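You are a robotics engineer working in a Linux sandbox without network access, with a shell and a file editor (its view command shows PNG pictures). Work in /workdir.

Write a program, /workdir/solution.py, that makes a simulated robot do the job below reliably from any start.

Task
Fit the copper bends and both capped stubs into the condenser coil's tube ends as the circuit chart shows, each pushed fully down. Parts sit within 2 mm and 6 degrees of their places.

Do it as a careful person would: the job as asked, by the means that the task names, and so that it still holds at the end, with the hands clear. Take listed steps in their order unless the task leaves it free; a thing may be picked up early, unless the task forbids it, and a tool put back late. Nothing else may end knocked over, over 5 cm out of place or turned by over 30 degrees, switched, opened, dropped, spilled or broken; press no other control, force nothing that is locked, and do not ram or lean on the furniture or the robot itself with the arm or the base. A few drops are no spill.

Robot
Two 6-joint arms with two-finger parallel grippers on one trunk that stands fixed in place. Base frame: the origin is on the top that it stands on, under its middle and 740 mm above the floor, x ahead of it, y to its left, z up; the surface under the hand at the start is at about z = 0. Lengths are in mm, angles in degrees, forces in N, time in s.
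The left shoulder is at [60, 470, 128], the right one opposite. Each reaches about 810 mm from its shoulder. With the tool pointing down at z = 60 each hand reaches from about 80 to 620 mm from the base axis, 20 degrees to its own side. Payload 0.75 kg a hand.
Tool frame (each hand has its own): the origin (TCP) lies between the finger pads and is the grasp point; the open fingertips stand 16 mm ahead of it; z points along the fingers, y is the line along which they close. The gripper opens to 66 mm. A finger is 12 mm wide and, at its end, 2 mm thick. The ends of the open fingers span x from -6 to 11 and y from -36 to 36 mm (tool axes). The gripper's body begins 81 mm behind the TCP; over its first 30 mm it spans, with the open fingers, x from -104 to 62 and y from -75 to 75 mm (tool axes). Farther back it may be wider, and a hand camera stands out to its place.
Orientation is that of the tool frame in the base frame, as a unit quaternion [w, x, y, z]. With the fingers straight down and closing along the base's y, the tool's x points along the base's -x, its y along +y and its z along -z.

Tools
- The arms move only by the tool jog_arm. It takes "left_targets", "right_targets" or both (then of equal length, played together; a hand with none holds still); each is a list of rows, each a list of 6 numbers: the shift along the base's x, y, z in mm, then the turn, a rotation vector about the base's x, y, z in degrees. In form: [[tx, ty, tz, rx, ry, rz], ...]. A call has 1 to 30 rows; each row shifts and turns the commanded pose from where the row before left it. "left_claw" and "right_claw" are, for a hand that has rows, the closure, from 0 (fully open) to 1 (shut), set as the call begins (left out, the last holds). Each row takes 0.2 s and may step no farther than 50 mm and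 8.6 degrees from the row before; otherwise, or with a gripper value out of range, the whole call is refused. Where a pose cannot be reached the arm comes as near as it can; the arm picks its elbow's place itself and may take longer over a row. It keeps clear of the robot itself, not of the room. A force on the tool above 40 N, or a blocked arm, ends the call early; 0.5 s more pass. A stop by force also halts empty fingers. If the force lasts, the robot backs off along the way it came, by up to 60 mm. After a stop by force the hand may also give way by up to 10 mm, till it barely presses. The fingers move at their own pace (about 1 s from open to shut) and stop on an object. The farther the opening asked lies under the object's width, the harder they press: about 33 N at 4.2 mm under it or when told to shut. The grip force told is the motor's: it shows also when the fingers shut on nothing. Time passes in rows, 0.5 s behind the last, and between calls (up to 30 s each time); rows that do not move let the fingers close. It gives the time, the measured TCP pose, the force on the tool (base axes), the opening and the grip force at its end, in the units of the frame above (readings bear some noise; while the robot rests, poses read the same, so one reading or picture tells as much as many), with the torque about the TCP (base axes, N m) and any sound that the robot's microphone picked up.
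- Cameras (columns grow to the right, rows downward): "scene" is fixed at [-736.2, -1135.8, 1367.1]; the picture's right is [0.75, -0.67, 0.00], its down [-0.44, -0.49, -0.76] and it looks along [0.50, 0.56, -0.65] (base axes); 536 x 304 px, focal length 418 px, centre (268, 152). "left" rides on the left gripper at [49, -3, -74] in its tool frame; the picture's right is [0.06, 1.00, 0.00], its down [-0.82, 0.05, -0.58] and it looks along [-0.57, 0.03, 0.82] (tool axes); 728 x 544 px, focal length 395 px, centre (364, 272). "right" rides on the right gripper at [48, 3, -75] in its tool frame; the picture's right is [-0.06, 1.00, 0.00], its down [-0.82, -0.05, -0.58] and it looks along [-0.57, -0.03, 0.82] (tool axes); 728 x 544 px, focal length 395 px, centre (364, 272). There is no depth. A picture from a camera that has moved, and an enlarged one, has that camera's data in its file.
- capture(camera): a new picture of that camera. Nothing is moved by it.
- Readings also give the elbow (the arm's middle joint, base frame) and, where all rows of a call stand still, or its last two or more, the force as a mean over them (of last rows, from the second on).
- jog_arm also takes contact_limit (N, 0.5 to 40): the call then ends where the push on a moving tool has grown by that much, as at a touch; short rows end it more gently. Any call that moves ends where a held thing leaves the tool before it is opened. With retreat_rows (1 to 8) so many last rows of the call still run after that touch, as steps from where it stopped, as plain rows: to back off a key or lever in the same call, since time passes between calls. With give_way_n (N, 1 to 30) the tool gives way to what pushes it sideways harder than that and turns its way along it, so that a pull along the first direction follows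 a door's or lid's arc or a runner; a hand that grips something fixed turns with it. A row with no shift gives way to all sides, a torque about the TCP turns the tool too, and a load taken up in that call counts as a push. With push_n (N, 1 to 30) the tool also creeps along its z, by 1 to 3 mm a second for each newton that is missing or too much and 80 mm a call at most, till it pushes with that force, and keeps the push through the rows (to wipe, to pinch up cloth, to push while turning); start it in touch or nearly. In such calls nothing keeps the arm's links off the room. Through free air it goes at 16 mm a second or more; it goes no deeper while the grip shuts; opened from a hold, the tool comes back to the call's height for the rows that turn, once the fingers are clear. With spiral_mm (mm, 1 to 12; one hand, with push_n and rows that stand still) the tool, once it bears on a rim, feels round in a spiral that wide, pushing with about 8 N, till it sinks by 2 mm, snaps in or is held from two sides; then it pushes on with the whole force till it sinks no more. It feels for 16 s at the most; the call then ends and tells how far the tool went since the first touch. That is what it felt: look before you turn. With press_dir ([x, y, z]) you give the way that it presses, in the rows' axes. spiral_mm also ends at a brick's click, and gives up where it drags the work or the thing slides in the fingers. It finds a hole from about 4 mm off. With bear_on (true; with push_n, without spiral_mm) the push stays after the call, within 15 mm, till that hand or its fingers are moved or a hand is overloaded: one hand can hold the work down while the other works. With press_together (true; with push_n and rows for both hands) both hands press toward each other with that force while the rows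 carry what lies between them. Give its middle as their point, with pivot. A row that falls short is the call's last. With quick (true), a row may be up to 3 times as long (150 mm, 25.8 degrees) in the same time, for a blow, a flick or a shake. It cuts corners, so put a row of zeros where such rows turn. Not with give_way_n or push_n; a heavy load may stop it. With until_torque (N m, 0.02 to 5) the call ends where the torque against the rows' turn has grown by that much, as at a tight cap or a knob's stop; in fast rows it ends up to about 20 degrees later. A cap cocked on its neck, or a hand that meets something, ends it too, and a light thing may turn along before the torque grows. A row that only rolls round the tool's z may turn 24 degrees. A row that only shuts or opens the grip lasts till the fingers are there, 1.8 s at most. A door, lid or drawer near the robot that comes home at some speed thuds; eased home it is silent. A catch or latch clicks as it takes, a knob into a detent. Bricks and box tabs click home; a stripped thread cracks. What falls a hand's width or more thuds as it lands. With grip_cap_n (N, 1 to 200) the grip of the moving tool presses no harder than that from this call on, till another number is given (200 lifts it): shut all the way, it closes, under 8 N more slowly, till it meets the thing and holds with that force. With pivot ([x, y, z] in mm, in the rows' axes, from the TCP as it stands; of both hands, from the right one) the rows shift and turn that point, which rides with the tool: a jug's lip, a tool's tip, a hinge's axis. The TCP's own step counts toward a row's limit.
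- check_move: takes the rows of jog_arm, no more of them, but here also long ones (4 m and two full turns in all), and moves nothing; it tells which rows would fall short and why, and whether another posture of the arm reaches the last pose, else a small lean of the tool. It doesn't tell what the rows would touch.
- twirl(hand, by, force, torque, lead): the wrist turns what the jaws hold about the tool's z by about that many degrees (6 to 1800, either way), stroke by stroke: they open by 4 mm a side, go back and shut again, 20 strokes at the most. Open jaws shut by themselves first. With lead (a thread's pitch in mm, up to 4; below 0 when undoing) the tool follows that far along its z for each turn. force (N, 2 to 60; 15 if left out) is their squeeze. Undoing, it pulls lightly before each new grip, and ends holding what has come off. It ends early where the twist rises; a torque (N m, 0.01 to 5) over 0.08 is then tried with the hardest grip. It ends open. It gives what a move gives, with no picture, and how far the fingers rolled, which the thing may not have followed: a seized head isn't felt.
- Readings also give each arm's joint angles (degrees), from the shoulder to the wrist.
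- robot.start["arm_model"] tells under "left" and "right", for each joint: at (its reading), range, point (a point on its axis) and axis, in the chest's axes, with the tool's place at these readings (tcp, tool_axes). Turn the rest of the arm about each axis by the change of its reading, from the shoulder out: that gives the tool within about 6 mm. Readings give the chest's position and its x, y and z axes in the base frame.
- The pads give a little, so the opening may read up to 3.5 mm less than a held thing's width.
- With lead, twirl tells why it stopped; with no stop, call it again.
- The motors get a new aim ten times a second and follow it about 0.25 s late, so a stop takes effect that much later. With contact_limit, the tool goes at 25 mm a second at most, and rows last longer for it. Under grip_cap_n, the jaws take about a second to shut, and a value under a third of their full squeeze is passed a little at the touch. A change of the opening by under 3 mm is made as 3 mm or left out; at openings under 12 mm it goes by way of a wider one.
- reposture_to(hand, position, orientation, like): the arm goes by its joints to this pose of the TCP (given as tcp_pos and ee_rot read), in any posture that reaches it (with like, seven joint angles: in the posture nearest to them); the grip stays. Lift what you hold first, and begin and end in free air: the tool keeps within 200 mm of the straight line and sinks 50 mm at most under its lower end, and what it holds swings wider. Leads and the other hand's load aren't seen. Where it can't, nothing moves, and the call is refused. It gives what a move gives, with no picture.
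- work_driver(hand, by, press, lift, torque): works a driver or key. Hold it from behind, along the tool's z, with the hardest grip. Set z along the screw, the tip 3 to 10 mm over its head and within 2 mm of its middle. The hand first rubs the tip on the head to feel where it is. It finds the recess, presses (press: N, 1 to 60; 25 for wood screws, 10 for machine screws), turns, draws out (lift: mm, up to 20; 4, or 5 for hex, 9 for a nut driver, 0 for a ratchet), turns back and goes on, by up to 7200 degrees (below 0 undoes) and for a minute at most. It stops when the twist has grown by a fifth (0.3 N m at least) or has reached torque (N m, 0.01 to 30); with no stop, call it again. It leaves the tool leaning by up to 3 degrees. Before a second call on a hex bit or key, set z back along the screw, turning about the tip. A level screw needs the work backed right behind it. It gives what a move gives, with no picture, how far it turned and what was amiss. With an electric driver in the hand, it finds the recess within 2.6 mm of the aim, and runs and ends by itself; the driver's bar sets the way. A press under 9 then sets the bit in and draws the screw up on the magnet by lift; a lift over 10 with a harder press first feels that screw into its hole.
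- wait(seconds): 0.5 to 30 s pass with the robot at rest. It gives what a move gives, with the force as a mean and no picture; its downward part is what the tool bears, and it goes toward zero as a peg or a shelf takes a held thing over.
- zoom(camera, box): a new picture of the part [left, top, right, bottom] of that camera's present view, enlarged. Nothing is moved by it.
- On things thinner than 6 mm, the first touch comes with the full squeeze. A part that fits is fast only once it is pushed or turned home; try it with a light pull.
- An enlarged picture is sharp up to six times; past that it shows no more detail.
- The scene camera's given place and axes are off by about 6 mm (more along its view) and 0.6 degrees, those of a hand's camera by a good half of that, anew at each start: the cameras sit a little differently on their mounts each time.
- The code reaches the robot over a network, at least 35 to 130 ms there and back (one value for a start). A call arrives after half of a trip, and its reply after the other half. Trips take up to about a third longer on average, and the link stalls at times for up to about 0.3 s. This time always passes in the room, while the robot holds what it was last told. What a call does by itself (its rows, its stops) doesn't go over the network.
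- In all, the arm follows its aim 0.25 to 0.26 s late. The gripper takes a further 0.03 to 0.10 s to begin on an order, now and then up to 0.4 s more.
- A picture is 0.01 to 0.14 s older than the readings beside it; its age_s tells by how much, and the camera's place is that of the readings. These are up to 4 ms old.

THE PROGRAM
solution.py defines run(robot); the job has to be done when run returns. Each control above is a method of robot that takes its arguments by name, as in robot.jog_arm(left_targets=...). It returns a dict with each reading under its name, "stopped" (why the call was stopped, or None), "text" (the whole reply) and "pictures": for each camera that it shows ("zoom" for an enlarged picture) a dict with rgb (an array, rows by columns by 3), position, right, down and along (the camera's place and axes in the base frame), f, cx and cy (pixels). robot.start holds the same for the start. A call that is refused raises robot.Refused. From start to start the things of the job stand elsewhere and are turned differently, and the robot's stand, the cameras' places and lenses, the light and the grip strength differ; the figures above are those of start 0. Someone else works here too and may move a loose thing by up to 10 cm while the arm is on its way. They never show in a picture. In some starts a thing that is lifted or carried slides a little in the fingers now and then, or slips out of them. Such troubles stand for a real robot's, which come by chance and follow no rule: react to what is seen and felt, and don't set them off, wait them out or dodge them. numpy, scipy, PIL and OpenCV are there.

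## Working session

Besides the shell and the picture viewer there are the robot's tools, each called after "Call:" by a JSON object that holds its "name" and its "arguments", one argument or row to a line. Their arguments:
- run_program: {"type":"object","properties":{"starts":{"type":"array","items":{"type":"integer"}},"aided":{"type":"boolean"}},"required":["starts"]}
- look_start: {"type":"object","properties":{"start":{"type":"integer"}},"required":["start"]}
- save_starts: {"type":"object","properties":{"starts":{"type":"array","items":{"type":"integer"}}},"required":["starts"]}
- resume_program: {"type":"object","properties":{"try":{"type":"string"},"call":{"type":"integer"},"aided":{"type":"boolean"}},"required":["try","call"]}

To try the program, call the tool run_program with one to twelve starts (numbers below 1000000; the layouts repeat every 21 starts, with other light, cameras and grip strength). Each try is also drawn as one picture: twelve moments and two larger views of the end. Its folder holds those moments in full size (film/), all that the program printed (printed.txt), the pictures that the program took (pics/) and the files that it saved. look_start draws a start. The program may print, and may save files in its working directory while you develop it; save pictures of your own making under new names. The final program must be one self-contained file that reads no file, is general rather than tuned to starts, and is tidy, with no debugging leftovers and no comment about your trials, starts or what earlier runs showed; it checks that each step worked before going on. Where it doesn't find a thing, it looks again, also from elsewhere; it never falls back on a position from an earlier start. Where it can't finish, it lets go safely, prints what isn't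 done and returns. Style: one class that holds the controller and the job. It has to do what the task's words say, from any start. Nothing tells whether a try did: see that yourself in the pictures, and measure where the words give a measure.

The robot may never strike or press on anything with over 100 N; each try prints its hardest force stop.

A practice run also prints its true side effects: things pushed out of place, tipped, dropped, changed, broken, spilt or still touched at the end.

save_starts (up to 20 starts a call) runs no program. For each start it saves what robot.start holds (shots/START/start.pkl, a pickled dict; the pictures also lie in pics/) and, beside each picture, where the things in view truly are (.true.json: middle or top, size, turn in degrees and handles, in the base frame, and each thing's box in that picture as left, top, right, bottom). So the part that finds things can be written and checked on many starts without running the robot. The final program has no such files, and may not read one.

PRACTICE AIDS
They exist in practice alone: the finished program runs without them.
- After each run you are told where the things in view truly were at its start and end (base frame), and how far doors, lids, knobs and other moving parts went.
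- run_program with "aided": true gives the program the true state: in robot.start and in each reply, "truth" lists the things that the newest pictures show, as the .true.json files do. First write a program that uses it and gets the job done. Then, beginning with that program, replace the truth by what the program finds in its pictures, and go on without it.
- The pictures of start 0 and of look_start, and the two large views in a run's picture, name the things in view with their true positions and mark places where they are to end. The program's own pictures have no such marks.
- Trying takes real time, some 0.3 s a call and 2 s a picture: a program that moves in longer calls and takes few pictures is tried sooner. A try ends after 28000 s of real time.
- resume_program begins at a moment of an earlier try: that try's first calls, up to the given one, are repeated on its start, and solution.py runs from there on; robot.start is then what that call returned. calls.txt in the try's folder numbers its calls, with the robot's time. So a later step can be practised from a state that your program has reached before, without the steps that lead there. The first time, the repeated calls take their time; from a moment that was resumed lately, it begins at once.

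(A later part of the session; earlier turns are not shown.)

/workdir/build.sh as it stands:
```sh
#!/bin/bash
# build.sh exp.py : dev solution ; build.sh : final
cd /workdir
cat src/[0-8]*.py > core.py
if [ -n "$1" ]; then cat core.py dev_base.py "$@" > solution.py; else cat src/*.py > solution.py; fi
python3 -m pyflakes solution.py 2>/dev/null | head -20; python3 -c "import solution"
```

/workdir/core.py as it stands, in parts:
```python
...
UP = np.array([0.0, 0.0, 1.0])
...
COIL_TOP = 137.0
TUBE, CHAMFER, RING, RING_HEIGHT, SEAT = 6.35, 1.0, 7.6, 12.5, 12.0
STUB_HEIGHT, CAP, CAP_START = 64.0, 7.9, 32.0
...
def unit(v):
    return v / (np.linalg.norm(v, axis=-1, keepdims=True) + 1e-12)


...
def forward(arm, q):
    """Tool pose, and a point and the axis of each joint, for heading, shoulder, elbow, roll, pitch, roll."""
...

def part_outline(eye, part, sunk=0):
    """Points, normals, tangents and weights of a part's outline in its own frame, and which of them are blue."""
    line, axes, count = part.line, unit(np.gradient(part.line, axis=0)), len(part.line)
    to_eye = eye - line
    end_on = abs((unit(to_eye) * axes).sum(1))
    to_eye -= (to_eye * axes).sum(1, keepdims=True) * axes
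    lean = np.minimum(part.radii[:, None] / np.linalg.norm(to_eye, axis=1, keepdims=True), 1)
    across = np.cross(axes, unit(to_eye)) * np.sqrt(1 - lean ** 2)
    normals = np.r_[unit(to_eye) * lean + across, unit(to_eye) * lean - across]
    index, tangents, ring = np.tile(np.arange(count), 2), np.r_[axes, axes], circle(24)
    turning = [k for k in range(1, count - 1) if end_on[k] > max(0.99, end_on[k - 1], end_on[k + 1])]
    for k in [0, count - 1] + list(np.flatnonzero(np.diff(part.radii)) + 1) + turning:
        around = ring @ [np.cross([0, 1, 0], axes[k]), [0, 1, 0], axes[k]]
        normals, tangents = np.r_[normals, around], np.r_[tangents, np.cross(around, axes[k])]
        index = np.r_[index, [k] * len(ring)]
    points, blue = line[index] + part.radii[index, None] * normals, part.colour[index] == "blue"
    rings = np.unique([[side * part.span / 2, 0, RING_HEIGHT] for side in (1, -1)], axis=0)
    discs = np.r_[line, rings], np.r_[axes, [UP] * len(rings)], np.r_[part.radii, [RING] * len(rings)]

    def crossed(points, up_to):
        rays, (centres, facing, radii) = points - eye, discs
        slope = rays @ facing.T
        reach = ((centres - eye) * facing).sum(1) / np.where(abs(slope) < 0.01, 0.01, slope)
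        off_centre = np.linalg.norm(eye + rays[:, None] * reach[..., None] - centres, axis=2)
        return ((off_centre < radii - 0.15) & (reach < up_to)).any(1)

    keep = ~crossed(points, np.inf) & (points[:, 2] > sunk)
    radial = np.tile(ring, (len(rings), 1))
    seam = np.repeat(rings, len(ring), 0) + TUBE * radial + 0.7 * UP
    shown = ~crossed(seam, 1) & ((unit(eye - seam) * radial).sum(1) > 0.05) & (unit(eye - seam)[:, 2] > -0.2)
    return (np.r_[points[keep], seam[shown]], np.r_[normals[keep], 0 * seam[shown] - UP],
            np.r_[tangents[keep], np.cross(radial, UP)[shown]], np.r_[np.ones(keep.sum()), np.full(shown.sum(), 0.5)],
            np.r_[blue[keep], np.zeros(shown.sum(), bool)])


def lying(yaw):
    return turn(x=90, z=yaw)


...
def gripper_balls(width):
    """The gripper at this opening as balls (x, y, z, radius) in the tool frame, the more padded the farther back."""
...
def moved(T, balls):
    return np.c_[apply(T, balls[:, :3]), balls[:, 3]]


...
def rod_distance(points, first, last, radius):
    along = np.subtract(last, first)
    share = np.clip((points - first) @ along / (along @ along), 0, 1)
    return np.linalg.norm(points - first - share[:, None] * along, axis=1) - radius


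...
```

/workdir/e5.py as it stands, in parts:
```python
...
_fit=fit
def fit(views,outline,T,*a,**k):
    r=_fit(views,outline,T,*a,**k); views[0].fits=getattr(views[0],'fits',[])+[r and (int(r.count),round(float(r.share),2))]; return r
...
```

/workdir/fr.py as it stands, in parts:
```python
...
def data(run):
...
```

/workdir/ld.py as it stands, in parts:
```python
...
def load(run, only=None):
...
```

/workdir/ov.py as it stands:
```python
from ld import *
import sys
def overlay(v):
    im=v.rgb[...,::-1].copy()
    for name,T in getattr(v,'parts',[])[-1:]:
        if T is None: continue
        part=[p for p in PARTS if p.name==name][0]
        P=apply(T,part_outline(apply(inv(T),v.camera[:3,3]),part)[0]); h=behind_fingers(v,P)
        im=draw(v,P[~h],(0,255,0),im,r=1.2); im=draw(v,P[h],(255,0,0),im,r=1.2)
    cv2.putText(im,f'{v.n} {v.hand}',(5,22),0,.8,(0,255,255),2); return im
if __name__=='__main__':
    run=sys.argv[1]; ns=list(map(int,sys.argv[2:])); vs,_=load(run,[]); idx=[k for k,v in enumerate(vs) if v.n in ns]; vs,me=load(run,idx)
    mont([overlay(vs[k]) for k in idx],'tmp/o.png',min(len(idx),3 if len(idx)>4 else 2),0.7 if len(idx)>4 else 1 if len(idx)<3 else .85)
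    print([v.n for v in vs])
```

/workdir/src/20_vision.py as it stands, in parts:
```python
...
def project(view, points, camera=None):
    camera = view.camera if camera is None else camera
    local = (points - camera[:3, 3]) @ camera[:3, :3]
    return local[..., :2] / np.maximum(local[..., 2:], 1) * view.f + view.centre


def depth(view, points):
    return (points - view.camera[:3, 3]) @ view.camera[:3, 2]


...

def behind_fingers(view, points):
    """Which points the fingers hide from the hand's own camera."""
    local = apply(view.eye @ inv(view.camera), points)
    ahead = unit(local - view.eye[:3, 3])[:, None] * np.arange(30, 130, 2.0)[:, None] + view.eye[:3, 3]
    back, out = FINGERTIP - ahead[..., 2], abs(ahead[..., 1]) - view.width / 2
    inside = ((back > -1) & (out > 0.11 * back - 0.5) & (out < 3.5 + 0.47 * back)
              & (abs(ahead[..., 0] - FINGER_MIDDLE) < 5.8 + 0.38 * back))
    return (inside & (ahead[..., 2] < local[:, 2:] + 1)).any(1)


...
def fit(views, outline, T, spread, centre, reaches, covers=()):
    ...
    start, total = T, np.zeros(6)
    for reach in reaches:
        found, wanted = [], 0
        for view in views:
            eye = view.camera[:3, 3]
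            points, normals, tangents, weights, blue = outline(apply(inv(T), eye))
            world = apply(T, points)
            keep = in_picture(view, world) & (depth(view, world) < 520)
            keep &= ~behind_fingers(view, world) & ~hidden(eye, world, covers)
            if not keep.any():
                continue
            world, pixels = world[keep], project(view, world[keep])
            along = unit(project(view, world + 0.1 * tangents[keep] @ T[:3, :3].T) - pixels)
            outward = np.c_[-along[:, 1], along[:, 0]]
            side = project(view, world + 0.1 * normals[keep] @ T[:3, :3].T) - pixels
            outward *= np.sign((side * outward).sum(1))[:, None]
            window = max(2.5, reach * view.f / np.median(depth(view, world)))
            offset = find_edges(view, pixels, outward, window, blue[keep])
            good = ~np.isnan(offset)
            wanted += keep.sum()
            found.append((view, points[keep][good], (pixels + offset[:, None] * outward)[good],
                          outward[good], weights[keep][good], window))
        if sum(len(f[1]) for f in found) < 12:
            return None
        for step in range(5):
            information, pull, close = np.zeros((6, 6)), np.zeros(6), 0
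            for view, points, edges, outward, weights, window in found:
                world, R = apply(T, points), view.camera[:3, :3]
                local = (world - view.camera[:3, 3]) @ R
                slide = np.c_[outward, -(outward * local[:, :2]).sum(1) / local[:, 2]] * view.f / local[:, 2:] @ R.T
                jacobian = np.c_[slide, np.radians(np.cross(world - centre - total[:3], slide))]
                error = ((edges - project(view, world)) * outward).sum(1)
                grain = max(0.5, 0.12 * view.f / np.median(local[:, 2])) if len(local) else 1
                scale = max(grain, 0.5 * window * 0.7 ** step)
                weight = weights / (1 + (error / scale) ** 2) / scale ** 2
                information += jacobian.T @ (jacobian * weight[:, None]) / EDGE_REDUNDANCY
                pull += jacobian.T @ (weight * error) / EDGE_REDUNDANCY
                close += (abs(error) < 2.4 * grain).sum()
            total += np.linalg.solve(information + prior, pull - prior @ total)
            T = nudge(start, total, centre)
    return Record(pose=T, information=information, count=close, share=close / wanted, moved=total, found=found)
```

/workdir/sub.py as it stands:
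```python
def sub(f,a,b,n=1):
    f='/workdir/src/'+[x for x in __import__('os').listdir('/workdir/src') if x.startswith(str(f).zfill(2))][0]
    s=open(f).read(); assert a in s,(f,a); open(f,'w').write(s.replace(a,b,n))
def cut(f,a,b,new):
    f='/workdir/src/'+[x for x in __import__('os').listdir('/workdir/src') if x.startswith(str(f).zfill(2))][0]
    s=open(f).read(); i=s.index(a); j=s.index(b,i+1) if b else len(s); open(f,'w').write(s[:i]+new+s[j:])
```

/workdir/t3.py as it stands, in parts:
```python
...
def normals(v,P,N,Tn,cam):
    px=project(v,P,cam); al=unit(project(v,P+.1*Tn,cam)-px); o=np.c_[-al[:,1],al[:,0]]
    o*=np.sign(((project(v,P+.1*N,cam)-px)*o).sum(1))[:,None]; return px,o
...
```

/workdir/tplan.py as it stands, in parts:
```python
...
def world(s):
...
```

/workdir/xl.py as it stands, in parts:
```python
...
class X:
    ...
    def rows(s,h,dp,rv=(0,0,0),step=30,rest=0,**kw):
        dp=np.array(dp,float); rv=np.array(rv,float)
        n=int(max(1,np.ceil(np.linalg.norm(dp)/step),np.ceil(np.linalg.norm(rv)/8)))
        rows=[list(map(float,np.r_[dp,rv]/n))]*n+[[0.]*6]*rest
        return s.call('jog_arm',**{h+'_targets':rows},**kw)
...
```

View /workdir/tmp/o.png

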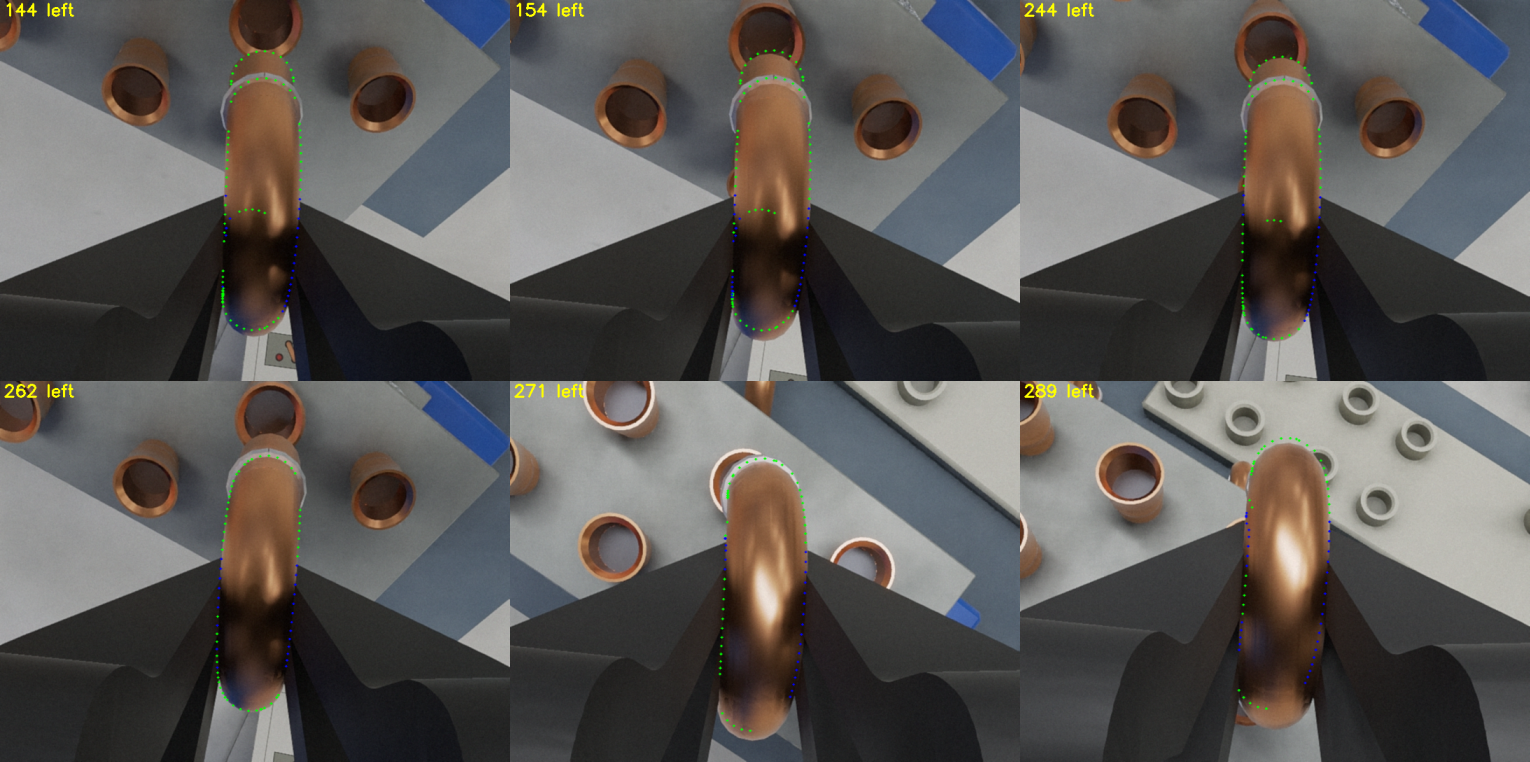

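```bash
cd /workdir; grep -E "press|hold|insert|PROUD|plan" runs/010_start7/log.txt | sed -E 's/\[\([0-9]+, .*\)\]//' | cut -c1-200
```

```text
38 84s plan (10, 1) 0.3 left g0.0 w13 direct=True 0s
50 107s  hold True [-1.8, 0.5, 0.3, 0.1, -3.2, -0.2] [(41, 0.49), (29, 0.36), (25, 0.34), (23, 0.3), (31, 0.35), (28, 0.44), (31, 0.41), (25, 0.4), (35, 0.37), None] short[281.7, 99.3, 179.3]y-150t5 T
56 114s  press 10 {} from [283.6, 102.0, 143.6] to [283.4, 100.0, 126.0] F [-1.6, -3.6, 15.6] w 11.4
59 118s insert True (10, 1)
60 118s PROUD 0.1620412676679492  TRUE[280.0, 103.0, 147.0]y30t0
64 124s plan (11, 12) 0.8 left g0.0 w13 direct=True 0s
77 144s  hold True [-0.7, 1.7, -1.1, -1.7, -2.0, -0.4]  short[302.5, 49.8, 179.0]y91t2 TRUE[299.0, 51.0, 178.0]y90t2
84 153s  press 10 {} from [300.2, 53.0, 143.4] to [301.2, 52.8, 126.0] F [2.3, -3.0, 13.7] w 11.2
87 156s insert True (11, 12)
88 156s PROUD 0.8671739812332931  TRUE[296.0, 55.0, 147.0]y90t0
92 163s plan (2, 3) 0.9 left g0.0 w13 direct=True 0s
104 182s  hold True [-1.8, 0.3, -0.4, 0.5, -1.5, -0.2]  short[270.6, 30.4, 183.0]y90t1 TRUE[266.0, 32.0, 182.0]y90t1
109 188s  press 10 {} from [267.1, 35.4, 141.8] to [268.0, 33.6, 134.4] F [1.8, -1.6, 13.0] w 11.4
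111 190s  hold True [-2.1, 0.4, -0.4, 0.5, -3.3, -0.3]  short[267.5, 34.7, 184.2]y91t2 TRUE[263.0, 36.0, 183.0]y90t1
113 206s  press 10 {'spiral_mm': 4} from [266.6, 35.7, 143.7] to [268.9, 31.3, 118.9] F [-3.1, 4.8, -3.0] w 8.5
116 210s insert True (2, 3)
117 210s PROUD 0.173639995317773  TRUE[263.0, 36.0, 147.0]y90t0
121 215s plan (13, 4) 0.9 right g0.6 w13 direct=True 0s
135 244s  hold True [0.5, -1.4, -0.5, 1.9, -1.4, -0.5]  short[283.6, -8.7, 195.3]y30t2 TRUE[278.0, -8.0, 195.0]y-151t2
141 252s  press 10 {} from [283.4, -11.6, 143.9] to [284.2, -10.2, 133.7] F [-0.5, 2.2, 11.3] w 11.2
143 253s  hold True [0.5, -2.1, -1.2, 3.4, -1.5, -0.3]  short[281.9, -12.1, 180.4]y29t1 TRUE[279.0, -11.0, 181.0]y-151t2
148 264s  press 10 {'spiral_mm': 4} from [283.0, -12.1, 142.6] to [287.5, -7.6, 128.1] F [-1.0, -5.3, -3.5] w 9.3
150 265s  hold True [6.1, -3.8, -5.1, 6.6, 12.1, -1.0]  short[286.7, -9.0, 183.8]y28t13 TRUE[282.0, -9.0, 187.0]y-151t9
153 283s  press 10 {'spiral_mm': 4} from [283.2, -12.3, 143.5] to [287.2, -9.1, 118.6] F [1.2, 4.5, 3.4] w 8.3
156 287s insert True (13, 4)
157 287s PROUD 0.5984692569514143  TRUE[280.0, -12.0, 147.0]y-150t0
161 292s plan (5, 15) 0.3 right g0.0 w13 direct=True 0s
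171 312s  hold True [1.0, -1.1, -1.6, 1.7, -1.8, 0.0]  short[282.5, -63.2, 190.5]y-30t6 TRUE[279.0, -64.0, 190.0]y150t5
177 320s  press 10 {} from [282.9, -68.8, 144.3] to [284.0, -66.7, 125.4] F [-0.2, 1.2, 15.7] w 11.3
180 323s insert True (5, 15)
181 323s PROUD 0.27265174974467815  TRUE[280.0, -69.0, 147.0]y150t0
185 328s plan (16, 17) 1.3 right g0.6 w13 direct=True 0s
195 348s  hold True [0.4, -0.3, -1.8, 0.3, -1.1, -0.2]  short[300.0, -131.9, 189.3]y89t3 TRUE[296.0, -132.0, 189.0]y-91t3
198 353s  press 10 {} from [300.1, -135.1, 143.1] to [301.4, -135.7, 125.1] F [-3.1, -4.8, 13.2] w 11.1
201 357s insert True (16, 17)
202 357s PROUD 0.05857224804387607  TRUE[296.0, -136.0, 147.0]y-90t0
206 362s plan (7, 8) 0.8 right g0.0 w13 direct=True 0s
215 377s  hold True [-0.6, -1.8, -2.8, 2.7, -2.1, 0.8]  short[265.2, -151.1, 189.0]y88t2 TRUE[261.0, -151.0, 189.0]y-92t1
221 385s  press 10 {} from [267.1, -154.6, 142.1] to [271.2, -151.0, 136.3] F [2.6, 2.5, 12.8] w 10.8
223 387s  hold True [-0.7, -0.8, -3.2, 1.0, -3.5, 0.8]  short[269.7, -154.1, 188.0]y90t2 TRUE[265.0, -153.0, 187.0]y-90t1
228 395s  press 10 {'spiral_mm': 4} from [267.5, -153.7, 143.6] to [268.9, -153.8, 122.9] F [-0.4, -1.5, -0.1] w 9.1
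231 399s insert True (7, 8)
232 399s PROUD 0.05242911318991212  TRUE[264.0, -155.0, 147.0]y-90t0
236 405s plan (18, 9) 23.4 right g2.5 w51 direct=False 3s
251 433s  hold True [-0.4, -0.1, -2.0, -1.4, -0.9, -2.5] [(108, 0.6), (93, 0.51), (106, 0.62), (96, 0.54), (80, 0.44), (6, 0.05), (77, 0.43), (11, 0.08), (60, 0.39), None] short[217.9, -83.7, 44.0]y13
258 443s plan (18, 9) 23.0 right g2.5 w51 direct=False 3s
270 460s  hold True [1.3, 0.6, -0.1, 5.6, 0.9, 1.0] [(8, 0.05), (5, 0.03), (8, 0.05), (73, 0.47), None, (8, 0.05), None, (19, 0.11), None, None] short[217.1, -82.9, 39.3]y97t91 TRUE[212.0, -83.0, 39.0
277 469s plan (18, 9) 23.0 right g2.5 w51 direct=False 4s
288 488s  hold True [0.5, -0.1, -1.7, -0.6, -0.3, -0.4]  short[202.5, -91.6, 42.8]y102t101 TRUE[198.0, -92.0, 42.0]y102t100
295 497s plan (18, 9) 27.6 right g4.5 w13 direct=False 3s
303 511s  hold True [3.0, -0.2, -2.0, -2.6, -2.4, -3.1] [(73, 0.71), (71, 0.7), (73, 0.7), (74, 0.73), (69, 0.7), (70, 0.62), (68, 0.71), (75, 0.71), (25, 0.25), None] short[203.1, -87.5, 41.1]y119t95
313 528s plan (18, 9) 25.6 right g4.5 w13 direct=False 3s
323 548s  hold True [0.8, -1.1, -0.4, -0.4, -3.1, 0.6]  short[193.9, -74.9, 42.4]y141t94 TRUE[189.0, -75.0, 42.0]y141t91
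326 558s  hold True [0.7, -1.1, 0.1, -1.1, -1.4, 0.4]  short[32.5, -115.5, 51.2]y-60t86 TRUE[28.0, -115.0, 50.0]y-60t84
328 562s  press 3 {} from [50.4, -106.5, 15.2] to [50.3, -106.4, 8.0] F [0.6, 1.3, 8.6] w 13.0
335 569s plan (18, 9) 9.1 right g2.5 w51 direct=False 3s
348 595s  hold True [0.2, -0.1, -0.5, -0.1, -0.8, 0.1]  short[31.6, -116.9, 46.3]y-62t91 TRUE[26.0, -117.0, 45.0]y-62t91
351 605s  hold True [0.2, -0.1, -0.5, -0.3, -1.3, 0.0]  short[31.4, -116.1, 61.6]y89t1 TRUE[27.0, -115.0, 61.0]y88t2
355 611s  press 3 {} from [31.9, -117.6, 4.1] to [30.2, -115.8, 3.2] F [2.5, -5.0, 2.4] w 49.4
362 620s plan (18, 9) 0.6 right g0.0 w13 direct=True 0s
373 640s  hold True [0.7, -0.5, -1.6, 0.5, -0.3, -0.4]  short[283.5, -198.9, 188.4]y30t1 TRUE[280.0, -199.0, 189.0]y30t2
378 647s  press 10 {} from [283.4, -202.3, 143.1] to [285.2, -199.2, 123.8] F [-0.6, -0.4, 11.2] w 9.6
381 651s insert True (18, 9)
382 651s PROUD 0.11538594638109917  TRUE[280.0, -202.0, 147.0]y30t0
386 655s plan (14, 6) 0.7 right g0.0 w13 direct=True 0s
396 673s  hold True [2.1, 0.1, -1.5, -0.3, 1.2, 0.1]  cross[286.0, -69.4, 189.6]y-120t3 TRUE[282.0, -69.0, 189.0]y-120t2
402 680s  press 10 {} from [283.4, -69.3, 143.5] to [284.4, -67.1, 125.8] F [2.4, 3.1, 12.0] w 10.9
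405 684s insert True (14, 6)
406 684s PROUD 0.2678456919540805  TRUE[280.0, -69.0, 147.0]y150t0 TRUE[280.0, -69.0, 158.0]y-120t0
411 693s plan (0,) 0.2 left g0.0 w16 direct=True 0s
421 716s  hold True [2.4, 1.0, -3.6, -0.2, 3.6, 0.3] [(67, 0.64), (57, 0.52), (47, 0.52), (64, 0.62), (39, 0.34), (17, 0.27), (34, 0.3), (40, 0.5), (29, 0.27), None] blue [265.3, 125.3, 192.7]y-120t5 
425 721s  press 10 {} from [266.3, 131.4, 142.6] to [265.9, 131.0, 124.8] F [1.2, -4.7, 14.8] w 14.1
428 724s insert True (0,)
429 724s PROUD -1.2285133825814147  TRUE[263.0, 131.0, 157.0]y150t0
434 734s plan (19,) 0.2 right g0.0 w16 direct=True 0s
445 759s  hold True [1.6, -0.3, -3.2, 0.2, 1.4, 0.2]  red s[301.2, -227.2, 193.7]y90t2 TRUE[298.0, -227.0, 193.0]y0t2
452 767s  press 10 {} from [300.2, -230.2, 143.2] to [301.1, -228.7, 124.9] F [-2.0, -0.6, 15.6] w 14.1
455 771s insert True (19,)
456 771s PROUD -1.0397761618277528  TRUE[297.0, -231.0, 157.0]y0t0
```

```bash
cd /workdir; cat > t13.py <<'E'
import ld, numpy as np, collections, re
from core import *
views,me=ld.load('011_start7',[])[:2]
arm=me.arm['left']; rows=[]
for q,t in me.maps:
    if 'at its end' in t: 
        print('END',q.round(0),re.search(r'joint \d+',t).group(0)); continue
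    bad='meet' in t; short=float(re.search(r'short by ([\d.]+)',t).group(1)) if bad else 0
    T,P,_=forward(arm,q); B=moved(T,gripper_balls(26)); 
    own=(rod_distance(B[:,:3],arm.shoulder,P[2],34)-B[:,3])
    rb=np.min([rod_distance(B[:,:3],(60,470,0),(60,470,50),74),rod_distance(B[:,:3],(60,470,50),(60,470,130),55)],0)-B[:,3]
    rows.append((min(own.min(),rb.min()),bad,short,own.min(),rb.min(),q[2],q[1],q[4],np.hypot(*(T[:2,3]-[60,470])),T[2,3],np.hypot(*(P[3][:2]-[60,470])),np.argmin(rb)))
for r in sorted(rows,key=lambda r:r[5]): print(np.array(r,float).round(0))
print(arm)
E
python3 t13.py
```

```text
END [-54. -18. 141. -20.  70. 149.] joint 6
END [-103.  -11.  138.    0.   56.  137.] joint 6
END [-104.   -1.  127.   18.   65.  144.] joint 6
END [-45.  -3. 135.   4.  67. 144.] joint 6
END [-109.   17.  113.   19.   83.   90.] joint 6
END [-73.  14. 121.  13.  67. 132.] joint 6
END [-116.   15.  127.    9.   86.   65.] joint 6
END [-97. -29. 146.  19.  47. 143.] joint 6
END [-65.  -2. 126.   8.  79. 128.] joint 6
END [-119.    0.  137.   25.   60.  104.] joint 6
END [-118.  -15.  140.   40.   48.   57.] joint 6
END [-87. -14. 133.  20.  72. 124.] joint 6
END [-123.    0.  136.   27.   45.  122.] joint 6
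END [-92.   4. 135.  -7.  57. 148.] joint 6
END [-70. -17. 146.  29.  72. 106.] joint 6
[105.   0.   0. 129. 105. 108.  27.  95. 201.  60. 352.   3.]
[107.   0.   0. 132. 107. 119.  19.  72. 209.  25. 300.  61.]
[ 96.   0.   0. 108.  96. 120.   6.  80. 190.  76. 276.   3.]
[ 89.   0.   0. 110.  89. 121.  25.  81. 192.  33. 296. 309.]
[ 56.   0.   0.  91.  56. 121.  16.  87. 152.  58. 288.   3.]
[ 93.   0.   0. 117.  93. 123.   5.  77. 183.  68. 265.   5.]
[ 98.   0.   0. 114.  98. 123.  -1.  72. 203.  81. 251. 207.]
[ 70.   0.   0. 109.  70. 123.   9.  81. 163.  63. 270.   5.]
[114.   0.   0. 137. 114. 123.  12.  64. 217.  28. 274. 322.]
[ 84.   0.   0.  85.  84. 124.   5.  77. 178.  67. 261. 310.]
[ 78.   0.   0. 112.  78. 125.  18.  80. 181.  49. 275. 159.]
[ 91.   0.   0. 110.  91. 125.  -4.  68. 204.  81. 235. 198.]
[110.   0.   0. 137. 110. 125.  10.  60. 213.  26. 264. 322.]
[103.   0.   0. 128. 103. 125.  -0.  71. 208.  81. 244.  73.]
[ 84.   0.   0.  94.  84. 126.  -1.  74. 176.  73. 239. 134.]
[ 59.   0.   0.  96.  59. 127.   4.  81. 154.  72. 248. 109.]
[ 73.   0.   0.  92.  73. 127.  -6.  70. 190.  84. 224. 207.]
[ 74.   0.   0.  94.  74. 127.  -3.  70. 191.  75. 232. 309.]
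[ 65.   0.   0.  78.  65. 127.  -4.  63. 217.  75. 231. 316.]
[ 69.   0.   0.  97.  69. 127.  17.  73. 181.  30. 265. 300.]
[ 86.   0.   0. 107.  86. 127.  -1.  62. 217.  66. 236. 198.]
[ 77.   0.   0. 108.  77. 128.  11.  60. 198.  15. 257. 309.]
[ 98.   0.   0. 124.  98. 129.   3.  59. 203.  38. 241.  87.]
[ 58.   0.   0.  90.  58. 129.  11.  72. 156.  32. 251. 143.]
[ 82.   0.   0. 104.  82. 130.  -6.  61. 205.  67. 219. 207.]
[ 69.   0.   0.  88.  69. 130.  -1.  71. 168.  60. 230. 300.]
[ 82.   0.   0. 103.  82. 130.  -9.  57. 222.  79. 211. 300.]
[ 98.   0.   0. 126.  98. 130.   6.  61. 218.  40. 241. 185.]
[ 65.   0.   0.  85.  65. 130.  -5.  70. 189.  78. 220. 198.]
[ 50.   0.   0.  64.  50. 130.  -8.  67. 181.  75. 210. 316.]
[ 55.   0.   0.  74.  55. 131. -10.  72. 163.  82. 205. 198.]
[ 64.   0.   0.  83.  64. 131.  -3.  74. 152.  67. 221. 115.]
[ 50.   0.   0.  69.  50. 131. -12.  72. 162.  86. 199. 303.]
[ 63.   0.   0.  81.  63. 131.  -4.  60. 193.  54. 218. 316.]
[ 59.   0.   0.  80.  59. 131.  -9.  68. 169.  73. 207. 309.]
[ 63.   0.   0.  73.  63. 132.  -4.  69. 160.  60. 216.  56.]
[ 33.   1.   5.  61.  33. 132.  25.  69. 207.  14. 246. 310.]
[ 77.   0.   0. 111.  77. 132.   6.  53. 193.  14. 231. 185.]
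[ 51.   1.  30.  81.  51. 133.   8.  73. 159.  43. 233.  73.]
[ 43.   0.   0.  64.  43. 133. -12.  71. 160.  79. 195. 306.]
[ 37.   1.  32.  57.  37. 133.  -3.  74. 135.  58. 215.  23.]
[ 83.   0.   0. 117.  83. 133.   7.  54. 215.  22. 230. 322.]
[ 71.   0.   0.  99.  71. 133.  -3.  62. 174.  47. 213.  73.]
[ 69.   0.   0.  90.  69. 133.  -6.  53. 206.  52. 206. 299.]
[ 66.   0.   0.  92.  66. 133.  -1.  53. 199.  35. 216. 201.]
[ 72.   0.   0.  92.  72. 134. -14.  68. 177.  90. 187. 322.]
[ 47.   0.   0.  67.  47. 134.  -4.  65. 174.  55. 210. 316.]
[ 75.   0.   0. 104.  75. 134.  -8.  59. 186.  57. 202. 171.]
[ 33.   1.   3.  51.  33. 134. -13.  77. 137.  86. 189. 204.]
[ 53.   0.   0.  74.  53. 134.   2.  61. 163.  28. 220. 300.]
[ 61.   0.   0.  85.  61. 134.   2.  65. 203.  55. 219. 306.]
[ 59.   0.   0.  79.  59. 135. -16.  68. 176.  90. 180. 198.]
[ 52.   0.   0.  74.  52. 135. -13.  72. 146.  77. 186. 137.]
[ 43.   1.  20.  64.  43. 135.  -1.  63. 156.  34. 210. 300.]
[ 36.   1.  31.  57.  36. 135.  -0.  67. 149.  43. 211. 300.]
[ 39.   0.   0.  60.  39. 135.  -6.  71. 170.  70. 201. 309.]
[ 42.   1.  33.  64.  42. 135.   5.  68. 163.  40. 218. 309.]
[ 29.   1.  85.  82.  29. 135.   9.  66. 130.  18. 222.  61.]
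[ 38.   0.   0.  59.  38. 136. -15.  70. 174.  91. 177. 306.]
[ 20.   1.  18.  38.  20. 136. -15.  77. 118.  79. 177. 309.]
[ 57.   0.   0.  81.  57. 136.  -6.  50. 198.  39. 197. 207.]
[ 72.   0.   0.  93.  72. 136.   3.  69. 200.  65. 211. 322.]
[ 72.   0.   0. 103.  72. 136.  -0.  55. 194.  33. 206. 322.]
[ 30.   0.   0.  51.  30. 137. -15.  73. 155.  88. 174. 310.]
[ 54.   0.   0.  75.  54. 137. -14.  54. 201.  71. 177. 299.]
[ 40.   1.  59.  67.  40. 137.  -4.  62. 143.  34. 198. 166.]
[ 33.   0.   0.  54.  33. 138. -23.  62. 167.  87. 154. 309.]
[ 56.   0.   0.  78.  56. 138. -19.  54. 191.  78. 163. 299.]
[ 49.   0.   0.  79.  49. 138.  -2.  48. 195.  24. 198. 300.]
[ 53.   0.   0.  81.  53. 138.  -5.  45. 203.  29. 193. 207.]
[ 66.   0.   0.  87.  66. 138. -13.  53. 194.  59. 177. 322.]
[ 38.   0.   0.  80.  38. 138.   7.  61. 193.  30. 208. 309.]
[ 50.   0.   0.  71.  50. 139. -16.  51. 202.  69. 169. 196.]
[  9.   1.  25.  29.   9. 139. -11.  75. 119.  68. 179. 309.]
[ 28.   1.  21.  67.  28. 139.   5.  61. 172.  25. 203. 207.]
[ 54.   0.   0.  75.  54. 139. -18.  51. 193.  69. 162. 299.]
[ 37.   0.   0.  70.  37. 139.  -2.  48. 177.  16. 194. 198.]
[ 53.   0.   0.  75.  53. 139. -21.  51. 205.  84. 156. 196.]
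[ 68.   0.   0.  89.  68. 139. -15.  40. 223.  61. 171. 196.]
[ 69.   0.   0.  87.  69. 139.  13.  67. 217.  45. 209. 307.]
[ 19.   1.  16.  41.  19. 139. -27.  72. 126.  88. 139. 300.]
[ 53.   0.   0.  74.  53. 140. -19.  49. 198.  71. 159. 298.]
[ 34.   0.   0.  55.  34. 140.  -9.  76. 151.  77. 181. 322.]
[ 27.   1.  68.  49.  27. 140.  -4.  59. 147.  29. 188. 309.]
[ 21.   1.   9.  42.  21. 140. -19.  63. 155.  69. 158. 204.]
[ 37.   0.   0.  59.  37. 140. -17.  52. 182.  60. 163. 299.]
[ 33.   0.   0.  55.  33. 140. -18.  61. 150.  62. 160. 322.]
[ 44.   0.   0.  66.  44. 140. -16.  59. 173.  63. 165. 322.]
[ 11.   1.  23.  32.  11. 140. -24.  66. 138.  77. 144. 300.]
[ 28.   1.  84.  64.  28. 140.   9.  68. 147.  29. 201. 185.]
[ 38.   0.   0.  60.  38. 140. -16.  59. 158.  56. 163. 322.]
[ 17.   1.  27.  39.  17. 140. -23.  74. 122.  82. 146. 322.]
[ 23.   1.  54.  55.  23. 140. -11.  70. 128.  57. 174.  61.]
[ 37.   0.   0.  58.  37. 141.  -3.  62. 146.  32. 186. 322.]
[ 16.   1.  15.  36.  16. 141. -23.  74. 107.  75. 146.  81.]
[ 27.   1.  28.  47.  27. 141. -24.  65. 136.  71. 143. 310.]
[ 34.   0.   0.  60.  34. 141. -10.  50. 170.  34. 172. 207.]
[ 11.   1.  13.  30.  11. 141. -27.  75. 121.  90. 133. 309.]
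[ 16.   1.   5.  37.  16. 141.  -7.  72. 157.  67. 178. 207.]
[ 36.   1.   6.  69.  36. 141.  -9.  56. 171.  41. 174. 207.]
[ 60.   0.   0.  81.  60. 142. -25.  45. 210.  86. 140. 322.]
[ 16.   1.  74.  40.  16. 142.  -2.  58. 123.  16. 183. 166.]
[ -6.   1.  16.  16.  -6. 142. -31.  69. 125.  85. 122. 198.]
[ 43.   0.   0.  64.  43. 142. -16.  64. 185.  81. 159. 322.]
[  3.   1.  61.  25.   3. 142.   4.  69. 116.  30. 189. 309.]
[ 69.   0.   0.  96.  69. 142.  -3.  38. 210.  17. 180. 207.]
[ 13.   1.  32.  34.  13. 142. -16.  69. 118.  57. 158. 316.]
[ 33.   0.   0.  54.  33. 142. -15.  58. 140.  43. 159. 322.]
[ 13.   1.  69.  36.  13. 143. -11.  58. 133.  33. 167. 309.]
[ 32.   0.   0.  62.  32. 143.  -9.  40. 188.  22. 168. 198.]
[ 13.   1.  11.  34.  13. 144. -20.  66. 127.  59. 146. 322.]
[ 13.   1.  19.  34.  13. 144. -23.  55. 150.  55. 139. 206.]
[ 22.   1.   3.  43.  22. 144. -23.  50. 170.  59. 137. 307.]
[ -1.   1.  41.  21.  -1. 144. -27.  60. 142.  66. 128. 207.]
[  4.   1.  83.  28.   4. 144.  -6.  56. 119.  17. 167. 306.]
[ 25.   0.   0.  47.  25. 145. -26.  59. 166.  76. 129. 322.]
[  6.   1.  11.  27.   6. 145. -27.  58. 156.  71. 127. 299.]
[ 18.   1.  20.  40.  18. 145. -24.  53. 160.  58. 134. 197.]
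[ 57.   0.   0.  90.  57. 145. -12.  40. 199.  36. 157. 322.]
[-13.   1.  34.   8. -13. 145. -18.  73. 127.  69. 145. 207.]
[  9.   1.  53.  30.   9. 145. -17.  62. 118.  41. 148. 322.]
[ -4.   1.  71.  19.  -4. 146. -13.  57. 116.  25. 152. 198.]
[ 15.   1.  48.  37.  15. 146. -12.  64. 123.  38. 153. 322.]
[  8.   1.  30.  29.   8. 146. -23.  51. 155.  48. 132. 307.]
[ 26.   0.   0.  48.  26. 146. -16.  50. 155.  34. 145. 322.]
[  9.   1.  59.  34.   9. 146. -15.  46. 155.  25. 146. 198.]
[ 40.   0.   0.  71.  40. 146. -10.  43. 183.  26. 153. 322.]
[ -4.   1.  70.  24.  -4. 147.  -9.  71. 115.  48. 153.  73.]
[ 57.   0.   0.  78.  57. 147. -17.  37. 213.  51. 139. 307.]
[  3.   1.  62.  24.   3. 147. -13.  55. 149.  33. 145. 207.]
[ 10.   1.  65.  31.  10. 148. -24.  55. 132.  43. 125. 322.]
[ 47.   0.   0.  72.  47. 148. -12.  40. 192.  29. 145. 322.]
[ -3.   1.  70.  28.  -3. 148. -13.  57. 114.  22. 142.  87.]
[  6.   1.  55.  27.   6. 148. -31.  57. 129.  55. 109. 308.]
[ 14.   1.  48.  50.  14. 148. -12.  38. 174.  17. 143. 198.]
[ -3.   1.  74.  19.  -3. 148. -20.  55. 123.  31. 130. 207.]
[ 58.   0.   0.  79.  58. 149. -23.  25. 222.  61. 123. 325.]
[  3.   1.  62.  24.   3. 149. -28.  55. 129.  44. 115. 322.]
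[  7.   1.  13.  28.   7. 149. -37.  51. 167.  79.  92. 205.]
[ -2.   1.  53.  19.  -2. 150. -35.  56. 131.  57.  96. 322.]
[ -2.   1.  37.  19.  -2. 150. -21.  58. 161.  55. 125. 307.]
[ 49.   0.   0.  73.  49. 150. -16.  28. 200.  27. 132. 322.]
[ -6.   1.  73.  15.  -6. 150. -24.  49. 143.  36. 119. 307.]
[ -5.   1.  77.  19.  -5. 151. -18.  66. 110.  39. 126. 322.]
[  9.   1.   9.  30.   9. 151. -34.  42. 181.  70.  96. 307.]
[  4.   1.  59.  29.   4. 151. -21.  48. 132.  22. 122. 322.]
[ 36.   0.   0.  65.  36. 152. -18.  45. 226.  73. 121. 205.]
[  5.   1.   5.  24.   5. 152. -33.  77. 150.  94.  95. 322.]
[-15.   1.  85.  16. -15. 153. -24.  47. 135.  26. 110. 207.]
[ 11.   1.  36.  41.  11. 153. -23.  30. 185.  34. 111. 305.]
[  8.   1.  41.  38.   8. 154. -28.  30. 182.  40.  99. 308.]
[  1.   1.  75.  31.   1. 157. -19.  48. 144.  21. 101. 322.]
[ 20.   1.  23.  38.  20. 158. -12.  26. 209.  19. 107. 326.]
namespace(shoulder=array([ 60.1, 470.1, 128.1]), upper=np.float64(305.86242005189195), fore=np.float64(300.04474666289366), hand=np.float64(199.73046838176697), limits=array([[-175.  ,  175.  ],
       [ -92.78,   81.22],
       [  -9.22,  166.78],
       [-175.  ,  175.  ],
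       [-105.  ,  126.  ],
       [-175.  ,  175.  ]]))
```

```bash
cd /workdir; cat > t14.py <<'E'
import ld, numpy as np, collections, re
from core import *
from scipy.optimize import minimize, differential_evolution
views,me=ld.load('011_start7',[])[:2]
arm=me.arm['left']; data=[]
for q,t in me.maps:
    if 'at its end' in t: continue
    bad='meet' in t; short=float(re.search(r'short by ([\d.]+)',t).group(1)) if bad else 0
    T,P,_=forward(arm,q); B=moved(T,gripper_balls(66)); 
    data.append((bad,short,B,P[2],q,T))
def clr(p,B,elbow,up=0):
    r=np.hypot(B[:,0]-60,B[:,1]-470); z=B[:,2]+up
    a=np.where(z<p[4], r-np.interp(z,[0,p[4]],[p[0],p[1]]), np.hypot(np.maximum(r-p[1],0),z-p[4]))
    b=r-p[2]
    b=np.where(z>150,np.hypot(np.maximum(b,0),z-150),b)
    c=rod_distance(B[:,:3]+[0,0,up],arm.shoulder,elbow,p[3])
    return (np.minimum(np.minimum(a,b),c)-B[:,3]).min()
def cost(p):
    s=0
    for bad,short,B,e,q,T in data:
        c=clr(p,B,e)
        s+=np.log1p(np.exp((c if bad else -c)/2))*(2 if bad else 1)
    return s
r=differential_evolution(cost,[(60,170),(50,140),(40,120),(30,100),(20,110)],maxiter=25,popsize=8,seed=0); print(r.x,r.fun)
for bad,short,B,e,q,T in sorted(data,key=lambda d:clr(r.x,d[2],d[3])):
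    c=clr(r.x,B,e)
    if -12<c<25: print(round(c),bad,short,q.round(0),T[:3,3].round(0))
E
python3 t14.py
```

```text
[ 86.83 110.12  70.66  77.69  78.1 ] 10.947887574651348
-11 True 23.0 [ -31.  -24.  140.    1.   66. -116.] [180. 401.  77.]
-10 True 20.0 [-53. -24. 145.  10.  53. 109.] [177. 361.  58.]
-10 True 6.0 [-73.  -9. 141.  26.  56.  17.] [174. 343.  41.]
-10 True 11.0 [-32. -20. 144.  17.  66. -39.] [186. 456.  59.]
-9 True 3.0 [-91. -13. 134.  12.  77.  68.] [ 98. 339.  86.]
-8 True 31.0 [ -16.   -0.  135.   16.   67. -127.] [209. 481.  43.]
-7 True 28.0 [-47. -24. 141.   2.  65. 134.] [156. 374.  71.]
-7 True 59.0 [ 19.  -4. 137.   1.  62. 134.] [194. 519.  34.]
-7 True 5.0 [-36.  -7. 141. -35.  72. 121.] [ 87. 315.  67.]
-7 True 84.0 [-27.   9. 140.  33.  68. -23.] [201. 512.  29.]
-5 True 23.0 [  4. -12. 158. -77.  26.  60.] [255. 396.  19.]
-5 False 0 [-110.  -15.  142.    5.   58.  -33.] [ 25. 335.  43.]
-5 False 0 [-76. -10. 141.   8.  50.  49.] [124. 312.  34.]
-5 True 5.0 [ -44.   25.  132.  -46.   69. -126.] [ 81. 264.  14.]
-5 True 21.0 [-128.    5.  139.   33.   61.   25.] [ 48. 299.  25.]
-5 True 27.0 [ -5. -23. 140. -14.  74.  30.] [168. 413.  82.]
-4 True 3.0 [ -7. -23. 144.  -1.  50. -62.] [228. 447.  59.]
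-4 True 20.0 [  -4.   -1.  135.   -8.   63. -102.] [212. 435.  34.]
-4 True 9.0 [ 13. -19. 140. -14.  63. 105.] [215. 461.  69.]
-2 True 30.0 [ -1.   8. 133. -26.  73. -17.] [195. 386.  43.]
-1 True 33.0 [ -46.    5.  135.   27.   68. -133.] [218. 429.  40.]
0 False 0 [-37.   7. 138. -41.  61. -15.] [114. 284.  30.]
2 False 0 [ -99.    2.  134.   -3.   61. -110.] [ 24. 311.  28.]
2 False 0 [-27. -18. 152.  67.  45. -14.] [284. 499.  73.]
3 False 0 [  8. -26. 145. -26.  59.  33.] [217. 415.  76.]
4 False 0 [-48. -16. 146. -18.  50.  24.] [125. 329.  34.]
4 False 0 [-75.  -9. 143.  -9.  40. 117.] [ 88. 284.  22.]
6 False 0 [-68. -13. 135.  11.  72.  10.] [146. 351.  77.]
6 False 0 [-25.  11. 129. -15.  72. 145.] [173. 363.  32.]
7 False 0 [-18.  -2. 139.  -7.  48. 118.] [222. 397.  16.]
7 False 0 [-49. -15. 137.  25.  73. 113.] [207. 421.  88.]
8 False 0 [-12. -12. 148.  37.  40. -80.] [249. 506.  29.]
8 False 0 [-87.  16. 121.  -7.  87. -97.] [ 45. 319.  58.]
8 False 0 [  7. -12. 133. -10.  71. -74.] [219. 456.  79.]
10 False 0 [ -26.   -6.  135.   28.   71. -110.] [230. 484.  70.]
10 False 0 [ -1. -16. 150.  21.  28. -60.] [257. 500.  27.]
10 False 0 [-53. -23. 138.   8.  62. -71.] [180. 354.  87.]
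10 False 0 [-94. -17. 140.  -6.  52. -91.] [ 30. 291.  60.]
11 False 0 [-38. -10. 146. -31.  43.  18.] [149. 310.  26.]
11 False 0 [-11. -18. 140.   1.  61.  -6.] [208. 447.  62.]
11 False 0 [ 15.  -9. 140. -32.  76.  57.] [194. 401.  77.]
13 False 0 [  -1.   -4.  132.    8.   69. -149.] [218. 495.  60.]
13 False 0 [-57.   4. 127.  13.  81.  11.] [177. 370.  72.]
13 False 0 [-42. -12. 131.   3.  72. -98.] [188. 371.  86.]
14 False 0 [-50.  -3. 141.  22.  62. -35.] [194. 412.  32.]
16 False 0 [-136.  -15.  136.   27.   70. -120.] [ 12. 303.  91.]
16 False 0 [-10. -16. 140.   9.  59. -22.] [218. 470.  56.]
17 False 0 [-65.  -9. 131.  -0.  68. -54.] [132. 317.  73.]
18 False 0 [-65. -10. 131.   6.  72. 112.] [146. 331.  82.]
18 False 0 [-70.  -2. 138. -16.  48. -91.] [ 88. 277.  24.]
20 False 0 [ 13. -12. 145. -25.  40.  59.] [259. 461.  36.]
20 False 0 [  7.  -5. 138.   8.  45.  73.] [258. 513.  29.]
20 False 0 [ -30.   -8.  130.   -8.   67. -147.] [203. 359.  75.]
21 False 0 [-69. -16. 142.  39.  64. -48.] [218. 374.  81.]
22 False 0 [ -81.   -1.  130.  -11.   71. -113.] [ 49. 302.  60.]
22 False 0 [-122.  -16.  140.   22.   59.  -27.] [ 28. 300.  63.]
23 False 0 [  37.   -4.  134.  -17.   65. -126.] [224. 528.  55.]
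23 False 0 [ 14.  -6. 136.   4.  50.  76.] [249. 526.  39.]
23 False 0 [-96.  18. 125.  27.  80.  14.] [132. 304.  49.]
24 False 0 [ -37.  -18.  139.   -7.   51. -118.] [202. 340.  69.]
24 False 0 [-21.  17. 127. -27.  73. -60.] [179. 333.  30.]
24 False 0 [  2. -16. 139.  19.  51.  80.] [254. 528.  69.]
```

```bash
cd /workdir; cp -r src tmp/src_bak_011; cat > tmp/ed1.py <<'E'
from sub import *
sub(0,"TUBE, CHAMFER, RING, RING_HEIGHT, SEAT = 6.35, 1.0, 7.6, 12.5, 12.0","TUBE, CHAMFER, SEAT = 6.35, 1.0, 12.0\nRING, RING_WIRE, RING_HEIGHT = 6.95, 0.65, 12.5")
cut(25,"    rings = np.unique(","def lying",'''    rings = np.unique([[side * part.span / 2, 0, RING_HEIGHT] for side in (1, -1)], axis=0)
    tube = line, axes, part.radii - 0.15
    keep = np.isinf(first_hit(eye, points, *tube)) & (points[:, 2] > sunk)
    keep &= np.isinf(first_hit(eye, points, rings, 0 * rings + UP, RING + RING_WIRE - 0.15))
    wire = (rings[:, None] + RING * ring).reshape(-1, 3)
    around = np.tile(np.cross(ring, UP), (len(rings), 1))
    aside = unit(np.cross(around, wire - eye))
    wire, around, aside = np.r_[wire, wire], np.r_[around, around], np.r_[aside, -aside]
    hit = first_hit(eye, wire + 2 * RING_WIRE * aside, *tube)
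    shown = (abs(hit - 5) < 8.5) & (first_hit(eye, wire, *tube) > 0) & ((wire + aside)[:, 2] > sunk)
    return (np.r_[points[keep], (wire + RING_WIRE * aside)[shown]], np.r_[normals[keep], -aside[shown]],
            np.r_[tangents[keep], around[shown]], np.r_[np.ones(keep.sum()), np.full(shown.sum(), 0.7)],
            np.r_[blue[keep], np.zeros(shown.sum(), bool)])


''')
sub(25,"def part_outline(",'''def first_hit(eye, points, line, axes, radii):
    """How far behind each point its ray from the eye meets a tube with this centre line; infinite where it doesn't."""
    rays, centres = unit(points - eye), line - eye
    slope = rays @ axes.T
    to_disc = (centres * axes).sum(1) / np.where(abs(slope) < 0.01, 0.01, slope)
    in_disc = np.linalg.norm(rays[:, None] * to_disc[..., None] - centres, axis=2) < radii
    along = rays @ centres.T
    half_chord = radii ** 2 - (centres ** 2).sum(1) + along ** 2
    in_ball = (half_chord > 0) & (abs(slope) < 0.25) & (np.arange(len(line)) % max(1, len(line) - 1) > 0)
    hits = np.minimum(np.where(in_disc, to_disc, np.inf), np.where(in_ball, along - np.sqrt(abs(half_chord)), np.inf))
    return hits.min(1) - np.linalg.norm(points - eye, axis=1)


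def part_outline(''')
sub(20,"    return (inside & (ahead[..., 2] < local[:, 2:] + 1)).any(1)","    return inside.any(1)")
sub(20,'"""Which points the fingers hide from the hand\'s own camera."""','"""Which points are in line with a finger, as the hand\'s own camera sees them."""')
sub(20,"def behind_fingers","def by_fingers"); sub(20,"~behind_fingers","~by_fingers")
sub(20,"            wanted += keep.sum()\n","            wanted += outline_length(view, world[weights[keep] == 1])\n")
sub(20,"information, pull, close = np.zeros((6, 6)), np.zeros(6), 0","information, pull, close = np.zeros((6, 6)), np.zeros(6), []")
sub(20,"                close += (abs(error) < 2.4 * grain).sum()\n","                close.append((view, world[abs(error) < 2.4 * grain], weights[abs(error) < 2.4 * grain] == 1))\n")
cut(20,"    return Record(pose=T, information",None,'''    return Record(pose=T, information=information, moved=total, strain=total @ prior @ total,
                  count=sum(outline_length(view, world) for view, world, _ in close),
                  share=sum(outline_length(view, world[main]) for view, world, main in close) / max(wanted, 1))


''')
sub(20,"def fit(",'''def outline_length(view, points):
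    """About how many mm of outline these points of it stand for, as the view shows them."""
    if len(points) == 0:
        return 0
    flat = project(view, points) * depth(view, points).mean() / view.f
    return 2 * (1 / np.clip(1 - cdist(flat, flat) / 2, 0, 1).sum(1)).sum()


def fit(''')
E
PYTHONPATH=. python3 tmp/ed1.py; sed -i 's/behind_fingers/by_fingers/' ov.py; ./build.sh e5.py; grep -n "def fit" -A50 src/20_vision.py | head -70
```

```text
154:def fit(views, outline, T, spread, centre, reaches, covers=()):
155-    """Moves pose T so that the outline lies on the edges in the views.
156-
157-    spread: how far T may be off (mm, degrees about centre), or the inverse of its covariance.
158-    reaches: search distances of the passes, in mm. covers: balls that may hide the outline."""
159-    prior = np.diag(1 / np.array(spread, float) ** 2) if np.ndim(spread) == 1 else spread
160-    start, total = T, np.zeros(6)
161-    for reach in reaches:
162-        found, wanted = [], 0
163-        for view in views:
164-            eye = view.camera[:3, 3]
165-            points, normals, tangents, weights, blue = outline(apply(inv(T), eye))
166-            world = apply(T, points)
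167-            keep = in_picture(view, world) & (depth(view, world) < 520)
168-            keep &= ~by_fingers(view, world) & ~hidden(eye, world, covers)
169-            if not keep.any():
170-                continue
171-            world, pixels = world[keep], project(view, world[keep])
172-            along = unit(project(view, world + 0.1 * tangents[keep] @ T[:3, :3].T) - pixels)
173-            outward = np.c_[-along[:, 1], along[:, 0]]
174-            side = project(view, world + 0.1 * normals[keep] @ T[:3, :3].T) - pixels
175-            outward *= np.sign((side * outward).sum(1))[:, None]
176-            window = max(2.5, reach * view.f / np.median(depth(view, world)))
177-            offset = find_edges(view, pixels, outward, window, blue[keep])
178-            good = ~np.isnan(offset)
179-            wanted += outline_length(view, world[weights[keep] == 1])
180-            found.append((view, points[keep][good], (pixels + offset[:, None] * outward)[good],
181-                          outward[good], weights[keep][good], window))
182-        if sum(len(f[1]) for f in found) < 12:
183-            return None
184-        for step in range(5):
185-            information, pull, close = np.zeros((6, 6)), np.zeros(6), []
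186-            for view, points, edges, outward, weights, window in found:
187-                world, R = apply(T, points), view.camera[:3, :3]
188-                local = (world - view.camera[:3, 3]) @ R
189-                slide = np.c_[outward, -(outward * local[:, :2]).sum(1) / local[:, 2]] * view.f / local[:, 2:] @ R.T
190-                jacobian = np.c_[slide, np.radians(np.cross(world - centre - total[:3], slide))]
191-                error = ((edges - project(view, world)) * outward).sum(1)
192-                grain = max(0.5, 0.12 * view.f / np.median(local[:, 2])) if len(local) else 1
193-                scale = max(grain, 0.5 * window * 0.7 ** step)
194-                weight = weights / (1 + (error / scale) ** 2) / scale ** 2
195-                information += jacobian.T @ (jacobian * weight[:, None]) / EDGE_REDUNDANCY
196-                pull += jacobian.T @ (weight * error) / EDGE_REDUNDANCY
197-                close.append((view, world[abs(error) < 2.4 * grain], weights[abs(error) < 2.4 * grain] == 1))
198-            total += np.linalg.solve(information + prior, pull - prior @ total)
199-            T = nudge(start, total, centre)
200-    return Record(pose=T, information=information, moved=total, strain=total @ prior @ total,
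201-                  count=sum(outline_length(view, world) for view, world, _ in close),
202-                  share=sum(outline_length(view, world[main]) for view, world, main in close) / max(wanted, 1))
203-
204-
```

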